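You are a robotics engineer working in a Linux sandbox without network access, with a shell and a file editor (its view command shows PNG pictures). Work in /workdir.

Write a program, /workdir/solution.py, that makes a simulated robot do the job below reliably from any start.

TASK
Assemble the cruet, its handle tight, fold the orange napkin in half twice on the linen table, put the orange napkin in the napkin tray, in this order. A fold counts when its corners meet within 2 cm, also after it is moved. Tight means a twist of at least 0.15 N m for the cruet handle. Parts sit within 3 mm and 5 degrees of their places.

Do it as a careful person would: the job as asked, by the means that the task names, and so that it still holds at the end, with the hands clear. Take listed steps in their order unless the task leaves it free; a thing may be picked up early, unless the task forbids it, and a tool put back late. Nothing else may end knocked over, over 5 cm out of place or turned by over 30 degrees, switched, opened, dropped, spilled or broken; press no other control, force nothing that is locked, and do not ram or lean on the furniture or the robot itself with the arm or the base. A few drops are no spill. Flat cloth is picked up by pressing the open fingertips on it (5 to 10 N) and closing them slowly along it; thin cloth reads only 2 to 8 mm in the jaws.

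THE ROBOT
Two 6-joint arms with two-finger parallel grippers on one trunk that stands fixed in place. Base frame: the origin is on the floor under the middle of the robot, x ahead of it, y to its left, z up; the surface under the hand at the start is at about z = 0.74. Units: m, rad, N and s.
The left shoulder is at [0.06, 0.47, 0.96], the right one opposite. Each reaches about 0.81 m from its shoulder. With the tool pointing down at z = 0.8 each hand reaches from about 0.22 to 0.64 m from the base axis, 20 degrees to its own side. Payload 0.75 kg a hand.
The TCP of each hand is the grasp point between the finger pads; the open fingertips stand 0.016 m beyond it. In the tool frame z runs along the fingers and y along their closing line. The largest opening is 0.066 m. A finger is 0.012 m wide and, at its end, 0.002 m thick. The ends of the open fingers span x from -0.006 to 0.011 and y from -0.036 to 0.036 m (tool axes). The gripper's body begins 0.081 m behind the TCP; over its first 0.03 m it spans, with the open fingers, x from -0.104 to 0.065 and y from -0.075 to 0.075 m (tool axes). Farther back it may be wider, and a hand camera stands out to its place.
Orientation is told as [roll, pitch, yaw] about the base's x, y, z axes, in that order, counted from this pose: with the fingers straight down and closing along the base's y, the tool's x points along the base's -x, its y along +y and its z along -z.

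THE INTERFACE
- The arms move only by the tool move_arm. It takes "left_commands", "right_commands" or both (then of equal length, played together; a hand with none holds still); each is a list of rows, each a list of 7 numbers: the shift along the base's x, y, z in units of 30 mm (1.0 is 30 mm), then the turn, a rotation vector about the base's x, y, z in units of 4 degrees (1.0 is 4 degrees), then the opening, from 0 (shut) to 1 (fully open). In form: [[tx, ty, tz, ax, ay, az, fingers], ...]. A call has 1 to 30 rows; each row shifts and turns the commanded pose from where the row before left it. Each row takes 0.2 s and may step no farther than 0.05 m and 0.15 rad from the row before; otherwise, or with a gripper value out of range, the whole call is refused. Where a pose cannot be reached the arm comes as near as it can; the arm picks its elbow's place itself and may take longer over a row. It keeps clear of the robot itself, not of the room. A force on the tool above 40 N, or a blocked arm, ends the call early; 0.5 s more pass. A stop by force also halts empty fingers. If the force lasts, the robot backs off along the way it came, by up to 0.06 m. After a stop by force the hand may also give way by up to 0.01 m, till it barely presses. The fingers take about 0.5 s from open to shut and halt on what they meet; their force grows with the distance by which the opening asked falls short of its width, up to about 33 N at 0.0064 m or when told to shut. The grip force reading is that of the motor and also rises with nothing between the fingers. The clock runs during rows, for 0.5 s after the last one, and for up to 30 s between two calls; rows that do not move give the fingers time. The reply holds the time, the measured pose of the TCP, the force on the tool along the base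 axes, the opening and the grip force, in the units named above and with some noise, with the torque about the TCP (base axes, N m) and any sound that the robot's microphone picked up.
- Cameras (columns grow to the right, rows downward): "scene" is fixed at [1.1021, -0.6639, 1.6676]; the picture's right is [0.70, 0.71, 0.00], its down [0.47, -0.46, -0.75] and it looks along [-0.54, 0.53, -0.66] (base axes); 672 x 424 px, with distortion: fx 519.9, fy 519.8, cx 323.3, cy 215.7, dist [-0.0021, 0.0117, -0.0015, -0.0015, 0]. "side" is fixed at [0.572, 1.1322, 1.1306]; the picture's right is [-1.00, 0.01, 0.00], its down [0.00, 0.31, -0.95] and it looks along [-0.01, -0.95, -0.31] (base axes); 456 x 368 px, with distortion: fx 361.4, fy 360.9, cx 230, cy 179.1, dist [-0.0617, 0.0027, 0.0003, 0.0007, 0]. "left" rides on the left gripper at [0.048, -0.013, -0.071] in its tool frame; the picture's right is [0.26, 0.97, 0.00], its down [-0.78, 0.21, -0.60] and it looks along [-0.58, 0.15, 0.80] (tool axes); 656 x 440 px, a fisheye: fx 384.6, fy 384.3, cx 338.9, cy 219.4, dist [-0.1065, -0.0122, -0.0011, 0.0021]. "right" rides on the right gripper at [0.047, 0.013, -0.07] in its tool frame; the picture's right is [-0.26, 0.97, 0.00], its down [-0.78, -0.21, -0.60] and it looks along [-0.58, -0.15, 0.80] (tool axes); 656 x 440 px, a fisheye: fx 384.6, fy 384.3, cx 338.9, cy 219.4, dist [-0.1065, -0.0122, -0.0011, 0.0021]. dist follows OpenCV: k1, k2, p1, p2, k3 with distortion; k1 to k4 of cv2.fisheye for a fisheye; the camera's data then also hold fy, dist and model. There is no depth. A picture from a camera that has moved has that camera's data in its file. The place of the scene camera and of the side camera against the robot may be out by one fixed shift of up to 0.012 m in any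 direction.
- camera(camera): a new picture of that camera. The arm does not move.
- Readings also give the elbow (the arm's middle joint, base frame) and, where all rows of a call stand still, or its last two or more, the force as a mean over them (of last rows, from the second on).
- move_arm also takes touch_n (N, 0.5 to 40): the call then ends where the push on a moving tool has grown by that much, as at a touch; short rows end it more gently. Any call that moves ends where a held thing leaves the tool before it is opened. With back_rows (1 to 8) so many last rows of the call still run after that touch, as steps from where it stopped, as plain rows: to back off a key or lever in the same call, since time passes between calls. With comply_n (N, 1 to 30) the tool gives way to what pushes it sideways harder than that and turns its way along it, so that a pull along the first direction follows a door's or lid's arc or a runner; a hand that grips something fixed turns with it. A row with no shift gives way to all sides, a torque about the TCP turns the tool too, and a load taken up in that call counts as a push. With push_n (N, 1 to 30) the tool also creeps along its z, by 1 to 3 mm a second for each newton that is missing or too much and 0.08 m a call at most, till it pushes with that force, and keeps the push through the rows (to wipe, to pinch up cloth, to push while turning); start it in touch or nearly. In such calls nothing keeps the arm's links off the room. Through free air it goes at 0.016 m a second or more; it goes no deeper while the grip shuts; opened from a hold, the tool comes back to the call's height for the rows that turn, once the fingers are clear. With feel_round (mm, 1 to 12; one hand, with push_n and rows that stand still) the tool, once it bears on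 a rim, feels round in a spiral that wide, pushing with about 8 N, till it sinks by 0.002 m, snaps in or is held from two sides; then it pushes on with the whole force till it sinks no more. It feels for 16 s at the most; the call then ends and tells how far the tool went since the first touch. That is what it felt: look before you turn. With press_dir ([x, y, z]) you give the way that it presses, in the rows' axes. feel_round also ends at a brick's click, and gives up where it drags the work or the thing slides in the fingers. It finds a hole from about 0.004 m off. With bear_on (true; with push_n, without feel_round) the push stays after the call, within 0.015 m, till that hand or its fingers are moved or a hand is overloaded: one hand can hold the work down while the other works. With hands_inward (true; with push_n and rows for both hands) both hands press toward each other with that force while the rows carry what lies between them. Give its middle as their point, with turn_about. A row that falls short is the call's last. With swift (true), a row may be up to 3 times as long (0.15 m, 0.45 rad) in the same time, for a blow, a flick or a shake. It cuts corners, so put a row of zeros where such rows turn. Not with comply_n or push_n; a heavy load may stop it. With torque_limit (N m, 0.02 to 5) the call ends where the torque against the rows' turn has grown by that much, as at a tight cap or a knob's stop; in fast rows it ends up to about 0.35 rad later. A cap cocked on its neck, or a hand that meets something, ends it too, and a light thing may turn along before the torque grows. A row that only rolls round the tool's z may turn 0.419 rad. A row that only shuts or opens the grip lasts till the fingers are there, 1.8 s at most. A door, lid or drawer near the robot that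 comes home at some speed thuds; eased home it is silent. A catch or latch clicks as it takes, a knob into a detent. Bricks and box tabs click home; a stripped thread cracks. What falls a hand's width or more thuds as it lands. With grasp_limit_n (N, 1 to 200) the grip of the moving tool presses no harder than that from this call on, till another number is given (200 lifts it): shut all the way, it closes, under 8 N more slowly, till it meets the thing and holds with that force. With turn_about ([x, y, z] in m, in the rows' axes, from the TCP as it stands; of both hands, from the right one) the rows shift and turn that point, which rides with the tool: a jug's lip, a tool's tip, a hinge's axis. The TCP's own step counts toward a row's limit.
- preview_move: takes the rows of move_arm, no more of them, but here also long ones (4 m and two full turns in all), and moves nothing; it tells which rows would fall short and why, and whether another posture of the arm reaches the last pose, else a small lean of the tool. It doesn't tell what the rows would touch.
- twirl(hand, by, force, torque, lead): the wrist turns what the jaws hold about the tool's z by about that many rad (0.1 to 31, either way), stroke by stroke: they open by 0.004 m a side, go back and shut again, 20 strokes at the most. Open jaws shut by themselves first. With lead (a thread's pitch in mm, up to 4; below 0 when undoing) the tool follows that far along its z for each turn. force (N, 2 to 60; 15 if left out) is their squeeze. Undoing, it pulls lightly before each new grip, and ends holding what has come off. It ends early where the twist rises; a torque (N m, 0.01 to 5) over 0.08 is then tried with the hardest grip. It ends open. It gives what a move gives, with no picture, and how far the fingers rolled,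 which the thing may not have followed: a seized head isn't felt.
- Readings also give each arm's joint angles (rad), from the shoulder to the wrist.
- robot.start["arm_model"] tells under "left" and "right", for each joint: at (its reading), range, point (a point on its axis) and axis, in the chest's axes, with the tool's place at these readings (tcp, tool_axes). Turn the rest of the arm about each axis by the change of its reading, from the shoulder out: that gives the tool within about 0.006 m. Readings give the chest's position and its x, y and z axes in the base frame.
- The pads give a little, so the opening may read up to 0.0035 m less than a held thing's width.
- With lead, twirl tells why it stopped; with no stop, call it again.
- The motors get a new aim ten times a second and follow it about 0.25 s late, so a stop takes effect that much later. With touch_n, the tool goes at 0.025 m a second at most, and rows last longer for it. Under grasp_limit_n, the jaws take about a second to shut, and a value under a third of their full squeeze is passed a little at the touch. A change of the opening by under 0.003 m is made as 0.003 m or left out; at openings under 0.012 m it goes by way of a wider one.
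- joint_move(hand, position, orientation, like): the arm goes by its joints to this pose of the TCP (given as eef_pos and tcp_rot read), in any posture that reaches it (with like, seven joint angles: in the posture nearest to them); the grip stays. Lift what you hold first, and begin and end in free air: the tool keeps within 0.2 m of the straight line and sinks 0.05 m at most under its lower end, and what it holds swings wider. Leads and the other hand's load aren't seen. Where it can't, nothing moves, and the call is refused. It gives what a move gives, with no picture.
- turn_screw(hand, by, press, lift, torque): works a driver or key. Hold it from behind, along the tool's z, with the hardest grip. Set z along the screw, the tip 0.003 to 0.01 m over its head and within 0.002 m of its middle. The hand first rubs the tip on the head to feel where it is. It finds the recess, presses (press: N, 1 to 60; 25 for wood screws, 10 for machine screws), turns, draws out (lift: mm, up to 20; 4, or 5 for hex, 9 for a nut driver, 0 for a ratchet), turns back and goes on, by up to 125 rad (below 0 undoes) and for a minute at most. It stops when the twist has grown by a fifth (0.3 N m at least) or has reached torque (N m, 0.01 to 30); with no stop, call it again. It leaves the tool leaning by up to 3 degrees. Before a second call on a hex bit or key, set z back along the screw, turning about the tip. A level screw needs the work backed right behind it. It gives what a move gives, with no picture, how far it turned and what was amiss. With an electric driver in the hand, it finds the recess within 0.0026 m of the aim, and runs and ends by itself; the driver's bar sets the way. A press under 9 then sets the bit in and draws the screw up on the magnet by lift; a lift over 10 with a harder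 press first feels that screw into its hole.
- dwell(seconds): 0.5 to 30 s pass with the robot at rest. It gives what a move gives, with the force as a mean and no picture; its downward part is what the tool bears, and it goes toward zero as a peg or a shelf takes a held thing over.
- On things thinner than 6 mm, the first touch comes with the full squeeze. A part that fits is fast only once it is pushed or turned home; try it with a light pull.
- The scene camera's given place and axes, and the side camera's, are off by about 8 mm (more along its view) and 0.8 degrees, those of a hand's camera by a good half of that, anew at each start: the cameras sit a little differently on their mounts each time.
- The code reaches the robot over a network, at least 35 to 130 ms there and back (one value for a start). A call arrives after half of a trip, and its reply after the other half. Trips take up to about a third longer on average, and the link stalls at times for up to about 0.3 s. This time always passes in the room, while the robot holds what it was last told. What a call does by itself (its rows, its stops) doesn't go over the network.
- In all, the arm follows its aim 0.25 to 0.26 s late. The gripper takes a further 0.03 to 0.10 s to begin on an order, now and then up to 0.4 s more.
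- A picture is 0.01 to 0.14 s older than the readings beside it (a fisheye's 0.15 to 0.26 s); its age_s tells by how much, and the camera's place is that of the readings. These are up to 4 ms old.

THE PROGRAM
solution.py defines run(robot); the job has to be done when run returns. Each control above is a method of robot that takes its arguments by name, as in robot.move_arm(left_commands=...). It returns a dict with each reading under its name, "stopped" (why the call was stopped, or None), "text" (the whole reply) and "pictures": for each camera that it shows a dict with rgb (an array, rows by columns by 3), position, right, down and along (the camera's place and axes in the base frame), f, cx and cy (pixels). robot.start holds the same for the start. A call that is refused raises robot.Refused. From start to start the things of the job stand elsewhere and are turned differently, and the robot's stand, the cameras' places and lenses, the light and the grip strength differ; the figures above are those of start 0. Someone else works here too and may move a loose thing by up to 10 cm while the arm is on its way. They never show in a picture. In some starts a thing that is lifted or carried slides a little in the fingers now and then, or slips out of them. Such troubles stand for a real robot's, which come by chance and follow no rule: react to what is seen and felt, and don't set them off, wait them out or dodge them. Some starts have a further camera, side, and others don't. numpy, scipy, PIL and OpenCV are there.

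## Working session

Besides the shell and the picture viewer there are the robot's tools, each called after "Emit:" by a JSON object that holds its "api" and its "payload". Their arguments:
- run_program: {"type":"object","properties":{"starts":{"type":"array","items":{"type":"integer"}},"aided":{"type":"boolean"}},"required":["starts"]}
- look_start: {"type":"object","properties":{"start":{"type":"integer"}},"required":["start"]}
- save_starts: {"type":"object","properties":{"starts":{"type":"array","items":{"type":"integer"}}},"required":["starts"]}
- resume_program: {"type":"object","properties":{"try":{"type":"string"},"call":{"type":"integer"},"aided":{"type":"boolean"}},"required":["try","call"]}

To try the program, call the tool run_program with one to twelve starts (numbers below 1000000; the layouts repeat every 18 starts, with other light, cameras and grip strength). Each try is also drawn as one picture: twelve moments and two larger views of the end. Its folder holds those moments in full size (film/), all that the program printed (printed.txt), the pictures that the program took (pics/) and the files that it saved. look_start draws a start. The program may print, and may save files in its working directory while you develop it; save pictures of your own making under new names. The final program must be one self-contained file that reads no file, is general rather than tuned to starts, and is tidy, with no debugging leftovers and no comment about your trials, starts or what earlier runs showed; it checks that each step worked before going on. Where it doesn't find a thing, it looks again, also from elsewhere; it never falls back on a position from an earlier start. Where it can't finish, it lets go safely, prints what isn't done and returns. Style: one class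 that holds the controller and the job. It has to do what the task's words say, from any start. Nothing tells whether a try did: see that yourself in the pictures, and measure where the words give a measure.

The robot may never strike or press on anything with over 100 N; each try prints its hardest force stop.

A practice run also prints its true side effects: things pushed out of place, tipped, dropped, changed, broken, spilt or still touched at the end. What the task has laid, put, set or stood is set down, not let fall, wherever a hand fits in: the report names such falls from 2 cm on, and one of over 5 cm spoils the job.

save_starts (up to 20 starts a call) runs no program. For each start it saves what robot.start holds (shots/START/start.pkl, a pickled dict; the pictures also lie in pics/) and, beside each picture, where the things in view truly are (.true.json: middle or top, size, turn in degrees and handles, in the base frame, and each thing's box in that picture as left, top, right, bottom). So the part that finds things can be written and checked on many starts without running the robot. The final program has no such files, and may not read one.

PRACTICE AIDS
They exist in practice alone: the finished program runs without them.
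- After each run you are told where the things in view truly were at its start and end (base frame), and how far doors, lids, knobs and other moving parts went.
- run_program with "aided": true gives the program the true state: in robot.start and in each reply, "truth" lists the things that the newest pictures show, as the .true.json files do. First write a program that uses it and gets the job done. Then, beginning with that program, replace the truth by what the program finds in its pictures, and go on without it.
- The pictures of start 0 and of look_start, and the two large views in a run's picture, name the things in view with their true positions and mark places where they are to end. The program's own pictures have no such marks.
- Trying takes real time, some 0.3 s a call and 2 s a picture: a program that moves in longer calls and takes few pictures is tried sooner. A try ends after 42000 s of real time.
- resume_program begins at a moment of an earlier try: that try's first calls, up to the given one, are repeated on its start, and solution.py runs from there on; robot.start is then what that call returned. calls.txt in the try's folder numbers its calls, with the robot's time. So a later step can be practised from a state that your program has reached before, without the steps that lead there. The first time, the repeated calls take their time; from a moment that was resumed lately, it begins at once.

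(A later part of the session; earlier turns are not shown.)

```bash
cd /workdir && cat src/50_cruet.py src/60_napkin_see.py && cat dev/x1.py
```

```text
    # ---- Assembling the cruet ----

    def carry(self, pose, height):
        """Take the right hand up to a height, across and down to a pose."""
        tcp, tool = self.pose("right")
        return self.move({"right": (at_height(tcp, max(height, tcp[2])), tool)},
                         {"right": (at_height(pose[0], max(height, pose[0][2])), pose[1])}, {"right": pose})

    def rise(self, hand, height, step=0.015):
        tcp, tool = self.pose(hand)
        return self.move({hand: (tcp + UP * height, tool)}, step=step)

    def holds(self, name):
        return abs(self.width("right") + 0.0015 - 2 * PARTS[name].radius) < 0.0035

    def held_pose(self):
        tcp, tool = self.pose("right")
        return tcp + tool @ self.held[0], tool @ self.held[1]

    def clear_yaw(self, name, foot):
        """The yaw at which open fingers round a part keep farthest from all else."""
        tall = [solid for solid in self.solids(name) if solid[5] > foot[2] + PARTS[name].grip_z - 0.004]

        def room(yaw):
            spots = foot + np.outer([-0.05, -0.036, 0.036, 0.05], bearing(yaw + np.pi / 2))
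            gaps = [norm(spots[:, :2] - (x, y)).min() - outer for x, y, _, outer, _, _ in tall]
            return min(gaps + [0.022]) - 0.002 * abs(yaw - 0.3)

        return max(np.radians(np.arange(-75, 110, 5)), key=room)

    def take_stock(self, wanted):
        """Look over the cruet tray from one side after another for the wanted parts; returns those not seen."""
        fits = {name: NO_MATCH for name in PARTS if name not in self.seated}
        former = {name: self.places.pop(name) for name in fits if name in self.places}
        for yaw, back in ((0.0, 0.12), (0.0, 0.21), (-1.4, 0.1), (1.4, 0.13), (0.0, 0.0), (0.8, -0.03), (-0.9, -0.03)):
            self.carry(viewpoint(self.stand[0], 0.27, yaw, back), CLEAR_Z + 0.06)
            view = self.look("right")
            self.sight_stand(view)
            for name in [name for name in fits if name not in self.places]:
                fits[name] = max(fits[name], self.best_match(view, name), key=lambda fit: fit.merit)
                if fits[name].merit >= SURE:
                    self.places[name] = fits[name].place
            if all(name in self.places for name in wanted):
                break
        self.places = {**former, **self.places, **{name: fit.place for name, fit in fits.items() if fit.merit > LIKELY}}
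        return [name for name in wanted if fits[name].merit <= LIKELY]

    def hover_over(self, name):
        """Bring the open fingers over a part, following it if it was moved; returns whether they are over it."""
        part = PARTS[name]
        self.arms["right"].opening = min(OPENING, 2 * part.radius + 0.022)
        for _ in range(4):
            foot = self.places[name]
            height = max(CLEAR_Z, foot[2] + part.height + 0.013) + TIP
            self.carry((at_height(foot, height), pointing_down(self.clear_yaw(name, foot))), height + 0.01)
            if not self.sight_part(self.look("right"), name):
                self.take_stock([name])
            elif norm(self.places[name] - foot) < 0.006:
                return True
        return False

    def pick(self, name):
        """Grip a standing part; returns whether it is in the fingers."""
        if not self.hover_over(name):
            return False
        foot, axes = self.places[name], pointing_down(heading(-self.pose("right")[1][:, 0]))
        if self.move({"right": (foot + UP * (PARTS[name].grip_z + TIP), axes)}, step=0.006, touch_n=12):
            return False
        leaning = name in self.handled and norm(foot - self.seat(name)) < PARTS[name].radius + 0.01
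        if not (self.sight_part(self.look("right"), name) and norm(self.places[name] - foot) < 0.005):
            if not leaning:
                return False
            self.places[name] = foot
        tcp, tool = self.pose("right")
        self.held = (self.places[name] - tcp) @ tool * [1, 0, 1], turn([0, np.arctan2(*tool[2, [0, 2]]), 0])
        self.set_opening(["right"], 0, rows=4)
        self.handled.add(name)
        return self.holds(name)

    def holding_at(self, name, foot):
        """The tool pose that holds the part upright with its foot at a place."""
        axes = pointing_down(self.clear_yaw(name, at_height(foot, min(foot[2], self.seat(name)[2]))))
        axes = turn(np.cross(axes @ self.held[1][:, 2], UP)) @ axes
        return foot - axes @ self.held[0], axes

    def wiggle(self, hand, radius):
        """Lead the fingertips round in a small spiral by the wrist, whose joints stick least."""
        arm = self.arms[hand]
        aim = inverse(arm.read, arm.aim, self.angles(hand)) - arm.senses * FRICTION * [0, 0, 0, 1, 1, 0]
        spiral = [(radius * t / 0.27 + 0.003) * np.array([0, 0, 0, np.cos(14 * t), np.sin(14 * t), 0])
                  for t in np.linspace(0.2, 1, 16)]
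        self.send({hand: [forward(arm.read, aim + offset)[:2] for offset in spiral + [0, 0]]})

    def sink_to(self, z):
        """Lower the held part's foot to a height, wiggling it if it catches; returns whether it got there."""
        self.lower("right", self.held_pose()[0][2] - z)
        if self.held_pose()[0][2] > z + 0.002:
            self.wiggle("right", 0.0025)
        return self.held_pose()[0][2] < z + 0.002

    def is_down(self, name, level):
        """Whether the held part has reached a level, and not merely slid or swung in the fingers."""
        axis = self.held[1][:, 2]
        self.sight_held(self.look("right"), name)
        return self.held_pose()[0][2] < level + 0.004 and norm(self.held[1][:, 2] - axis) < 0.1

    def insert(self, name):
        """Carry the held part to the stand and lower it into its seat; returns whether it is down."""
        mouth = RING_Z if name in POTS else ROD_Z
        bottom = THREAD_Z if name == "handle" else PARTS[name].seat[2]
        height = CLEAR_Z + 0.008
        for _ in range(10):
            seat = self.seat(name)
            pose = self.holding_at(name, at_height(seat, height))
            self.carry(pose, pose[0][2])
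            view = self.look("right")
            if not self.holds(name) or not self.sight_held(view, name):
                return False
            if not self.sight_stand(view):
                self.rise("right", 0.08)
                self.places.pop(name)
                self.note_stand(self.find_stand(STANDING))
            level = self.stand[0][2] + mouth
            if norm(self.seat(name) - seat) > 0.006:
                height = CLEAR_Z + 0.008
            elif height > level + 0.014:
                height = level + 0.011
            else:
                self.settle("right", self.holding_at(name, at_height(self.seat(name), level + 0.004)), self.held[0])
                if self.holds(name) and self.sink_to(level - 0.007):
                    level = self.stand[0][2] + bottom
                    self.lower("right", self.held_pose()[0][2] - level + 0.002, step=0.004, touch_n=14)
                    if self.is_down(name, level):
                        return True
        return False

    def put_back(self, name, foot):
        """Stand the held part where it was taken from."""
        self.carry(self.holding_at(name, foot + 0.015 * UP), CLEAR_Z + self.held[0][2])
        self.lower("right", 0.02, touch_n=6)

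    def release(self, name):
        if self.holds(name):
            self.places[name] = self.held_pose()[0]
        self.relax("right")
        self.set_opening(["right"], 2 * PARTS[name].radius + 0.014, rows=4)
        self.rise("right", max(CLEAR_Z + TIP - self.pose("right")[0][2], 0.045))
        self.reset_aim("right")

    def sits(self, name):
        """Look whether a part stands upright in its seat."""
        view = self.look("right")
        if not (self.sight_stand(view) and self.sight_part(view, name)) and self.take_stock([name]):
            raise Unfinished(f"the {name} is not to be seen standing")
        return norm((self.places[name] - self.seat(name)) * [1, 1, 0.4]) < 0.0028

    def fit_part(self, name):
        for _ in range(6):
            lifted = self.pick(name)
            origin = self.places[name]
            try:
                lifted = lifted and not self.insert(name)
            finally:
                if lifted and self.holds(name):
                    self.put_back(name, origin)
                self.release(name)
            if self.sits(name):
                self.seated.add(name)
                return
        raise Unfinished(f"the {name} is not in its place on the stand")

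    def turn_handle(self, home, stroke, torque):
        """Grip the handle and turn it, bearing on it to keep the stand still; returns whether it took that twist."""
        self.roll("right", -stroke.angle / 2 - self.angles("right")[5], 0.145)
        self.sight_stand(self.look("right"))
        back = at_height(home - self.seat("handle"), 0)
        place = self.seat("handle") + back * min(0.15, 0.002 / max(norm(back), 0.001))
        pose = place + UP * (stroke.grip_z + TIP), pointing_down(heading(-self.pose("right")[1][:, 0]))
        self.carry(pose, pose[0][2])
        self.settle("right", pose, np.zeros(3))
        self.set_opening(["right"], 0, rows=4)
        self.lower("right", stroke.push)
        stopped = self.holds("handle") and self.roll("right", stroke.angle, stroke.step, torque_limit=torque)
        if stopped:
            self.roll("right", 0.07, 0.03)    # the wrist swings back after a stop
        else:
            self.relax("right")
        self.set_opening(["right"], 2 * PARTS["handle"].radius + 0.012, rows=4)
        if stopped:
            self.reset_aim("right")
        return "torque" in (stopped or "")

    def tighten(self):
        home = self.seat("handle")
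        tight = (any(self.turn_handle(home, RUN_DOWN, 0.08) for _ in range(10))
                 and any(self.turn_handle(home, NIP_UP, TIGHT + margin) for margin in (0.07, 0.03, 0.005)))
        self.rise("right", 0.05)
        if not tight:
            raise Unfinished("the handle does not get tight")

    def assemble_cruet(self):
        self.note_stand(self.find_stand(STANDING))
        missing = self.take_stock(PARTS)
        if missing:
            raise Unfinished("not to be seen: " + ", ".join(missing))
        for name in ("column", "pepper", "salt", "oregano", "mustard", "handle"):
            self.fit_part(name)
        self.tighten()
        self.note_stand(self.find_stand(STANDING))

    # ---- Seeing the napkin and its tray ----

    def stand_back(self, ahead=0.3, aside=0.24):
        self.move({hand: self.tips_at(hand, np.array([ahead, aside * SIDE[hand], TABLE_Z + 0.23]),
                                      pointing_down(-0.9 * SIDE[hand])) for hand in HANDS}, step=0.04)
        for hand in HANDS:
            self.reset_aim(hand)

    def overviews(self):
        """Pictures of the table from all cameras, with the hands somewhere else each time."""
        for spot in ((0.3, 0.24), (0.26, 0.4), (0.4, 0.45)):
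            self.stand_back(*spot)
            yield [self.look(camera) for camera in ("scene", *HANDS)]

    def find_napkin(self, shape):
        """The outline of the napkin, which has to lie flat in that shape."""
        for views in self.overviews():
            self.napkin = cloth_outline(views, shape.yaw)
            if self.napkin and np.abs(self.napkin.size - shape.size - 0.008).max() < 0.036:
                return self.napkin
        raise Unfinished(f"the napkin is not seen to lie {shape.name}")

    def check_unmoved(self, hands):
        """Before the fingers come down on the napkin, see that it still lies where it was found."""
        points = self.napkin.points[None, ::5]
        votes = sum(cloth_votes(view, points) / norm(points - view.place) for view in map(self.look, ("scene", *hands)))
        if np.mean(votes < 0) > 0.13:
            raise Missed("the napkin has been moved")

    def find_tray(self):
        """The middle of the napkin tray's rim and the way across it that leads to the left."""
        for spot, yaw in (((0.45, 0.3), 0.0), ((0.45, 0.3), -1.57), ((0.45, 0.45), 0.0), ((0.6, 0.3), 0.0)):
            self.move({"left": viewpoint(at_height(spot, TABLE_Z), 0.25, yaw, 0.13)}, step=0.04)
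            tray = square_rim([self.look("scene"), self.look("left")], at_height(spot, RIM_Z))
            if tray:
                return tray
        raise Unfinished("the napkin tray is not to be seen")

from n4 import *
class X(N4):
    def rep(j,l):
        j.pics('left'); print(j.robot.n,l,j.W(),i(rel(j.F,j.tips('left'))-UP*.74),*[i(c) for c in rel(j.F,j.T(False)[0])[[0,3]]])
    def start(j):
        j.stage=1; strip = j.find_napkin(HALVED)
        j.F, j.P = [Record(origin=corner, yaw=strip.yaw) for corner in strip.corners[:2]]
        j.F.origin=j.find_corner('left',j.F,UNDER_PAIR); print(*[i(c) for c in rel(j.F,j.T(False)[0])[[0,3]]])
    def check_unmoved(j,h): pass
    def check_hold(j,h): pass
    def shut(j,*a): Trace.shut(j,*a)
    def sc(self, spot, yaw, t0,t1,w=.062,n=9):
        hand='left'; openings = np.linspace(w, 0, n)
        poses = [self.tips_at(hand, off(Record(origin=spot, yaw=yaw), 0, opening / 2, 0.01), turn(-tilt * bearing(yaw)) @ pointing_down(yaw))
                 for opening, tilt in zip(openings, np.linspace(t0,t1, n))]
        self.pinch(hand, poses, openings, 0.003 * bearing(yaw - np.pi / 2))
    def up(j,l,a=.02,s=-.07,h=.05,lean=.55):
        f=j.F; j.down=j.pose('left'); j.move({"left": j.holding("left", off(f,a,s,h), turn(-lean * bearing(f.yaw)) @ j.down[1])}, step=0.015); j.rep(l)
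    def back(j):
        f=j.F; poses = {"left": j.holding("left", off(f, 0.015, -0.055, 0.03), j.pose("left")[1])}
        j.move(poses,step=.01); Trace.drop_flaps(j,poses, bearing(f.yaw + np.pi / 2), 0.05)
    def flick(j,path,tilt=.12,w=.05,a=.017):
        f=j.F; h='left'; tool=turn(-tilt*bearing(f.yaw))@pointing_down(f.yaw); y=tool[:,1]
        P=lambda s,z,w=w:j.tips_at(h,off(f,a,-s/1e3,z/1e3+.008)-w/2*y,tool)
        j.arms[h].opening=w; j.move({h:P(-10,40)}); j.move({h:P(-10,5)},step=.02)
        p0=P(-10,0); j.press(h,p0); dz=j.tips(h)[2]-(p0[0]+tool@TIPS)[2]
        Q=lambda *a:(P(*a)[0]+dz*UP,tool)
        for leg in path: j.move(*[{h:Q(*p)} for p in leg],step=.005); j.rep(str(leg[-1]))
        op=np.linspace(w,0,7); j.shut(h,[Q(*path[-1][-1],o) for o in op],op)
    def ramp(j,path,w=.05,a=.022,close=False):
        f=j.F; h='left'
        def P(s,z,t,w=w):
            tool=turn(-t*bearing(f.yaw))@pointing_down(f.yaw); return off(f,a,-s/1e3,z/1e3+.008)-(w/2+.002)*tool[:,1]-tool@TIPS,tool
        t0=path[0][0][2]; j.arms[h].opening=w; j.move({h:P(-15,40,t0)}); j.move({h:P(-15,5,t0)},step=.02)
        p0=P(-15,0,t0); j.press(h,p0); dz=j.tips(h)[2]-(p0[0]+p0[1]@TIPS)[2]
        Q=lambda *a:(P(*a)[0]+dz*UP,P(*a)[1]); print('dz',i(dz))
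        for leg in path: j.move(*[{h:Q(*p)} for p in leg],step=.005); j.rep(str(leg[-1]))
        op=np.linspace(w,0,7)
        if close: j.shut(h,[Q(*path[-1][-1],o) for o in op],op)
        else: j.move({h:Q(-20,4,.78)},{h:Q(-20,40,.78)},step=.01)
    def deep(j,depth,t0,t1,w=.062,a=.017,again=True):
        f=j.F; h='left'
        def P(s,o,t):
            tool=turn(-t*bearing(f.yaw))@pointing_down(f.yaw); return off(f,a,-s,.009)-o/2*tool[:,1]-tool@TIPS,tool
        n=max(int((depth-w+.012)/.007)+1,1)
        K=[(s,w,t) for s,t in zip(np.linspace(-.012,depth-w,n+1),np.linspace(t0,t1,n+1))][:-1]+[(depth-o,o,t1) for o in np.linspace(w,0,9)]
        j.pinch(h,[P(*k) for k in K],[k[1] for k in K],0.003*bearing(f.yaw-np.pi/2)); w0=j.W()
        for _ in range(2):
            if again and j.width(h)>.005: j.set_opening([h],.014,rows=2); j.set_opening([h],0,rows=4); w0+=j.W()
        L=.177-depth; H=.05; j.up(f'{depth} {t0} {t1} {w0}',a+.01,-(.177-np.sqrt((L-.004)**2-H*H)),H)
        poses = {"left": j.holding("left", off(f, a+.005, -depth-.005, 0.025), j.pose("left")[1])}
        j.move(poses,step=.01); Trace.drop_flaps(j,poses, bearing(f.yaw + np.pi / 2), 0.05)
        j.F.origin=j.find_corner('left',j.F,UNDER_PAIR)
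```

```bash
cd /workdir && cat src/30_control.py && cat tmp/s.sh tmp/e.sh
```

```text
class Job:
    """The controller of both arms and the steps of the job."""

    def __init__(self, robot):
        self.robot = robot
        self.reading = robot.start
        self.arms = {hand: self.arm_record(hand) for hand in HANDS}
        self.stand = None             # pose of the cruet stand
        self.places = {}              # foot of each part where it was last seen
        self.handled = set()          # the parts that have been in the hand
        self.seated = set()           # the parts that are on the stand
        self.sightings = []           # views with the pixels of landmarks in them
        self.marks = {}               # where each landmark lies
        self.scene_error = np.zeros(6)
        self.held = None              # pose of the part in the right hand, in the tool frame
        self.napkin = None            # its outline where it was last seen
        self.taken = {}               # the pose in which each hand last shut on the napkin
        self.span = 0.0               # between the fingertips that hold the napkin's hem
        self.grips = {}               # how each hand holds its corner

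    # ---- Arms ----

    def arm_record(self, hand):
        start = self.robot.start
        model, chest = start["arm_model"][hand], np.array(start["chest position"])
        chain = Record(rest=np.array(model["at"])[JOINTS], points=np.array(model["point"])[JOINTS] + chest,
                       axes=unit(np.array(model["axis"])[JOINTS]), tcp=np.array(model["tcp"]) + chest,
                       tool=turn(turn_vector(np.array(model["tool_axes"]).T)))
        arm = Record(read=chain, true=chain, skew=np.zeros(3), senses=np.zeros(6), aim=self.read_pose(hand),
                     opening=OPENING, ranges=np.array(model["range"])[JOINTS])
        picture = start["pictures"][hand]
        tcp, tool = arm.aim
        arm.mount = (tool.T @ (picture["position"] - tcp), tool.T @ self.camera_axes(picture))
        return arm

    def read_pose(self, hand):
        return (np.array(self.reading[hand + "_eef_pos"]),
                Rotation.from_euler("xyz", self.reading[hand + "_tcp_rot"]).as_matrix() @ FINGERS_DOWN)

    def angles(self, hand):
        return inverse(self.arms[hand].read, self.read_pose(hand), np.array(self.reading[hand + "_joint angles"])[JOINTS])

    def pose(self, hand):
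        """Where the tool truly is."""
        return forward(self.arms[hand].true, self.angles(hand))[:2]

    def tips(self, hand):
        place, tool = self.pose(hand)
        return place + tool @ TIPS

    def reaches(self, hand, pose):
        arm = self.arms[hand]
        if overreach(arm.true, pose, 0.98).any():
            return False
        angles = inverse(arm.true, pose, self.angles(hand))
        return np.minimum(angles - arm.ranges[:, 0], arm.ranges[:, 1] - angles).min() > 0.025

    def tips_at(self, hand, place, tool, axis=None):
        """The pose with the fingertips at a place; to reach it the tool leans about an axis, or its closing line."""
        axis = tool[:, 1] if axis is None else axis
        tools = [turn(lean * axis) @ tool for lean in sorted(np.arange(-35, 36) * 0.04, key=abs)]
        poses = [(place - leaning @ TIPS, leaning) for leaning in tools if leaning[2, 2] < -0.7]
        return next((pose for pose in poses if self.reaches(hand, pose)),
                    min(poses, key=lambda pose: norm(overreach(self.arms[hand].true, pose, 0.9))))

    def width(self, hand):
        return self.reading[hand + "_grip_width"]

    def send(self, aims, **options):
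        """Play commanded poses, one a row, in as many calls as it takes; returns why it stopped early, if it did."""
        for first in range(0, max(map(len, aims.values())), 30):
            stopped = self.play({hand: poses[first:first + 30] for hand, poses in aims.items()}, **options)
            if stopped:
                return stopped
        return None

    def play(self, aims, openings=(), **options):
        """One call of move_arm, keeping track of the pose and the opening that each hand is left aiming at."""
        passed = {hand: [self.arms[hand].aim] for hand in aims}
        for hand, poses in aims.items():
            arm, rows = self.arms[hand], []
            for row, (place, tool) in enumerate(poses):
                arm.opening = openings[row] if row < len(openings) else arm.opening
                shift, spin = place - arm.aim[0], turn_vector(tool @ arm.aim[1].T)
                shift, spin = shift / max(1, norm(shift) / 0.049), spin / max(1, norm(spin) / 0.148)
                rows.append([*map(float, shift / 0.03), *map(float, spin / np.radians(4)), float(arm.opening / OPENING)])
                arm.aim = arm.aim[0] + shift, turn(spin) @ arm.aim[1]
                passed[hand].append(arm.aim)
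            options[hand + "_commands"] = rows
        self.reading = self.robot.move_arm(**options)
        stopped = self.reading["stopped"] or "".join(self.reading["text"].partition("out of reach")[1:]).split("\n")[0]
        for hand in aims if stopped else ():
            arm, (place, tool) = self.arms[hand], self.read_pose(hand)
            if "row's line" in stopped or not self.reading["stopped"]:
                row = int(re.search(r"rows? (\d+)", stopped)[1])
                start, end = passed[hand][row - 1:row + 1]
                way = unit(end[0] - start[0]) * (norm(end[0] - start[0]) > 1e-6)
                arm.aim = end[0] + way * ((place - end[0]) @ way), end[1]
            else:
                arm.aim = place, tool
        return stopped

    def follow(self, paths, rest=1, **options):
        """Lead the hands through true poses, one a row, with their joints' sag and friction made up for."""
        aims = {}
        for hand, path in paths.items():
            arm, angles, aims[hand] = self.arms[hand], self.angles(hand), []
            for pose in path:
                wanted = inverse(arm.true, pose, angles)
                arm.senses = np.clip(arm.senses + (wanted - angles) / 0.001, -1, 1)
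                angles = wanted
                led = np.clip(angles + joint_lead(arm.read, angles, arm.senses), *(arm.ranges + [0.025, -0.025]).T)
                aims[hand].append(forward(arm.read, led)[:2])
            aims[hand] += aims[hand][-1:] * rest
        return self.send(aims, **options)

    def move(self, *goals, step=0.025, **options):
        """Move in straight lines through goals, each a dict of a true pose for every hand that takes part."""
        paths = {hand: [self.pose(hand)] for hand in goals[0]}
        for goal in goals:
            count = max(max(norm(goal[hand][0] - path[-1][0]) / step,
                            norm(turn_vector(goal[hand][1] @ path[-1][1].T)) / 0.11) for hand, path in paths.items())
            for hand, path in paths.items():
                path += between(path[-1], goal[hand], int(count) + 1)
        return self.follow({hand: path[1:] for hand, path in paths.items()}, **options)

    def settle(self, hand, pose, point, within=0.0006):
        """Come down on a pose in the same way again and again, aiming off by the last miss of a point of the tool."""
        arm, (place, axes) = self.arms[hand], pose
        angles = inverse(arm.true, pose, self.angles(hand))
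        arm.senses = np.where(inverse(arm.true, (place - 0.01 * UP, axes), angles) < angles, -1.0, 1.0)
        for attempt in range(8):
            angles = inverse(arm.true, (place, axes), angles)
            back = angles + joint_lead(arm.read, angles, -arm.senses) - 0.006 * arm.senses
            ahead = angles + joint_lead(arm.read, angles, arm.senses)
            self.send({hand: [forward(arm.read, back + (ahead - back) * t)[:2] for t in (0, 0, 0.6, 0.85, 1, 1)]})
            tcp, tool = self.pose(hand)
            miss = pose[0] - tcp + (pose[1] - tool) @ point
            if norm(miss * [1, 1, 0.3]) < within + 0.00005 * attempt:
                break
            place = place + miss / min(attempt + 1.3, 3)

    def lower(self, hand, depth, step=0.002, **options):
        """Shift the aim truly straight down, so that the joints keep their lead."""
        arm = self.arms[hand]
        aim = inverse(arm.read, arm.aim, self.angles(hand))
        tcp, tool = forward(arm.true, aim)[:2]
        path = between((tcp, tool), (tcp - depth * UP, tool), min(int(abs(depth) / step) + 1, 29))
        return self.send({hand: [forward(arm.read, inverse(arm.true, pose, aim))[:2] for pose in path + path[-1:]]},
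                         **options)

    def roll(self, hand, angle, step, **options):
        """Turn the wrist alone, clockwise as the tool sees it."""
        place, tool = self.arms[hand].aim
        turns = np.linspace(0, angle, int(abs(angle) / step) + 2)[1:]
        return self.send({hand: [(place, tool @ turn(UP * a)) for a in turns]}, **options)

    def relax(self, hand):
        """Take the lead for friction out of the aim, so that the arm stays put when shaken."""
        arm, angles = self.arms[hand], self.angles(hand)
        arm.senses = np.zeros(6)
        self.send({hand: [forward(arm.read, angles + joint_lead(arm.read, angles, arm.senses))[:2]]})

    def stay(self, hands, rows, **options):
        return self.send({hand: [self.arms[hand].aim] * rows for hand in hands}, **options)

    def set_opening(self, hands, opening, rows=3, **options):
        for hand in hands:
            self.arms[hand].opening = min(opening, OPENING)
        return self.stay(hands, rows, **options)

    def reset_aim(self, hand):
        """In free air, give the arm an absolute aim, so that the commanded pose is known exactly."""
        place, tool = self.read_pose(hand)
        place = place + 0.01 * UP
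        try:
            self.reading = self.robot.joint_move(hand=hand, position=place.tolist(),
                                                 orientation=list(self.reading[hand + "_tcp_rot"]),
                                                 like=list(self.reading[hand + "_joint angles"]))
        except self.robot.Refused:
            return
        self.arms[hand].aim = place, tool

    # ---- Cameras ----

    @staticmethod
    def camera_axes(picture):
        return turn(turn_vector(np.array([picture["right"], picture["down"], picture["along"]]).T))

    def look(self, camera):
        """A new picture with its camera's true pose and a mask of the pixels that show the room."""
        picture = self.robot.camera(camera=camera)["pictures"][camera]
        rgb = np.asarray(picture["rgb"], np.float32)
        view = Record(camera=camera, rgb=rgb, image=cv2.GaussianBlur(255 * (rgb / 255) ** 0.75, (0, 0), 0.7),
                      focal=np.array([picture["f"], picture.get("fy", picture["f"])]),
                      centre=np.array([picture["cx"], picture["cy"]]), dist=np.array(picture.get("dist", [0.0] * 5)),
                      fisheye=picture.get("model") == "fisheye",
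                      given=(np.array(picture["position"]), self.camera_axes(picture)))
        free = np.zeros(rgb.shape[:2], np.float32)
        free[1:-1, 1:-1] = 1
        if camera in HANDS:
            view.angles = self.angles(camera)
            view.place, view.axes = self.arms[camera].mount
            for side in (-1, 1):
                for block in (FINGER_BLOCKS + [0, self.width(camera) / 2, 0]) * [1, side, 1]:
                    cloud = np.linspace(block[:, None], block[None], 6).reshape(-1, 3)
                    cv2.fillConvexPoly(free, cv2.convexHull(project(view, cloud).astype(np.int32)), 0)
        view.free = cv2.erode(free, np.ones((7, 7)))
        return self.located(view)

    def located(self, view):
        """The view with its camera's pose as the calibration now has it."""
        if view.camera in HANDS:
            arm = self.arms[view.camera]
            tcp, tool = forward(arm.true, view.angles)[:2]
            skewed = tool @ turn(arm.skew)
            view.place, view.axes = tcp + TIP * tool[:, 2] + skewed @ (arm.mount[0] - TIP * UP), skewed @ arm.mount[1]
        else:
            view.place, view.axes = view.given[0] + self.scene_error[:3], turn(self.scene_error[3:]) @ view.given[1]
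        return view

    def calibrate_camera(self, hand):
        """Find the hand camera's place on the tool from the dark fingers' edges; returns the share that fits."""
        arm, view = self.arms[hand], self.look(hand)
        view.place, view.axes = arm.mount
        points, tangents = [], []
        for side in (-1, 1):
            for start, end in (FINGER_EDGES + [0, self.width(hand) / 2, 0]) * [1, side, 1]:
                points.append(np.linspace(start, end, 22)[1:-1])
                tangents.append(np.tile((end - start) * side, (20, 1)))
        points, tangents = np.vstack(points), np.vstack(tangents)
        normals = edge_normals(view, points, tangents)[1]
        ticks = np.arange(-0.016, 0.0161, 0.001)
        shifts = np.stack(np.meshgrid(ticks, ticks[4:-4], ticks), -1).reshape(-1, 1, 3)
        pixels = project(view, points[::3] - shifts)
        light = np.log(cv2.GaussianBlur(view.rgb.max(2), (0, 0), 1.5) + 20)
        contrast = sample(light, pixels + 4 * normals[::3]) - sample(light, pixels - 4 * normals[::3])
        shift = shifts[np.clip(contrast, -0.8, 0.8).sum(1).argmax(), 0]
        for reach in (6, 3, 2):
            pixels, normals = edge_normals(view, points - shift, tangents)
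            offsets, strength = find_edges(view.image, pixels, normals, reach, np.full((len(pixels), 3), -0.5))
            targets, good = pixels + normals * offsets[:, None], strength > 10
            fit = least_squares(lambda s: ((project(view, points - s) - targets) * normals).sum(1) * good, shift,
                                loss="soft_l1", f_scale=0.4, x_scale=0.001)
            shift = fit.x
        share = np.mean(good & (np.abs(fit.fun) < 1.2))
        if share > 0.6:
            arm.mount = arm.mount[0] + shift, arm.mount[1]
        return share

    def note_marks(self, view, marks):
        """Keep the pixels at which a view shows landmarks."""
        if marks:
            self.marks.update(marks)
            self.sightings.append((view, list(marks), project(view, list(marks.values()))))

    def calibrate_arms(self):
        """Fit the arms' and cameras' errors to all landmarks seen; returns the share of sightings that agree."""
        doubt, names = np.r_[ARM_DOUBT, ARM_DOUBT, SCENE_DOUBT], list(self.marks)

        def misses(values):
            *arm_errors, self.scene_error = np.split(values[:len(doubt)] * doubt, [len(ARM_DOUBT), -6])
            for arm, errors in zip(self.arms.values(), arm_errors):
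                arm.true, arm.skew = with_errors(arm.read, errors), errors[-3:]
            for name, place in zip(names, values[len(doubt):].reshape(-1, 2) / 100):
                self.marks[name] = at_height(place, self.marks[name][2])
            return np.concatenate([(project(self.located(view), [self.marks[name] for name in seen]) - pixels).ravel()
                                   for view, seen, pixels in self.sightings])

        def costs(values, scale):
            miss = misses(values)
            return np.r_[2 * np.sign(miss) * scale * np.sqrt(np.log1p((miss / scale) ** 2)), values[:len(doubt)]]

        values = np.r_[np.zeros(len(doubt)), np.ravel([self.marks[name][:2] for name in names]) * 100]
        for scale in (20.0, 1.5):
            values = least_squares(costs, values, args=(scale,), max_nfev=25).x
        return np.mean(np.abs(misses(values)) < 2)

#!/bin/bash
# very short report
cd /workdir; for r in "$@"; do for d in runs/${r}*; do echo "== $d" $(grep SAVED $d/out.txt | grep -v "fit_part\|tighten" | awk '{print $2"@"$4}'); grep "##\|FAIL\|\*\*\|!!\|False\|NO FIT\|Error\|Stopped" $d/out.txt | grep -v "!!.*cruet handle\|!!.*orange\|bread\|torque grew\|held[34]\|${SKIP:-zzzz}" | sed "s/\.0\b//g;s/ hand out of reach, approached as far as the arm can/ OOR/;s/out of reach, approached as far as the arm can/OOR/" | sed "s,: row [0-9]* (row [0-9]*: the arm would,,;s,; short by.*,," | cut -c1-120 | head -${HEAD:-12}; done; done
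#!/bin/bash
cd /workdir; for d in $(ls -d runs/* | tail -${1:-1}); do echo "== $d"; grep -v "SAVED\|found\|unmoved\|!!" $d/out.txt | sed "s/ hand out of reach, approached as far as the arm can/ OOR/" | cut -c1-${2:-150}; tail -2 $d/printed.txt 2>/dev/null | cut -c1-200; done
```

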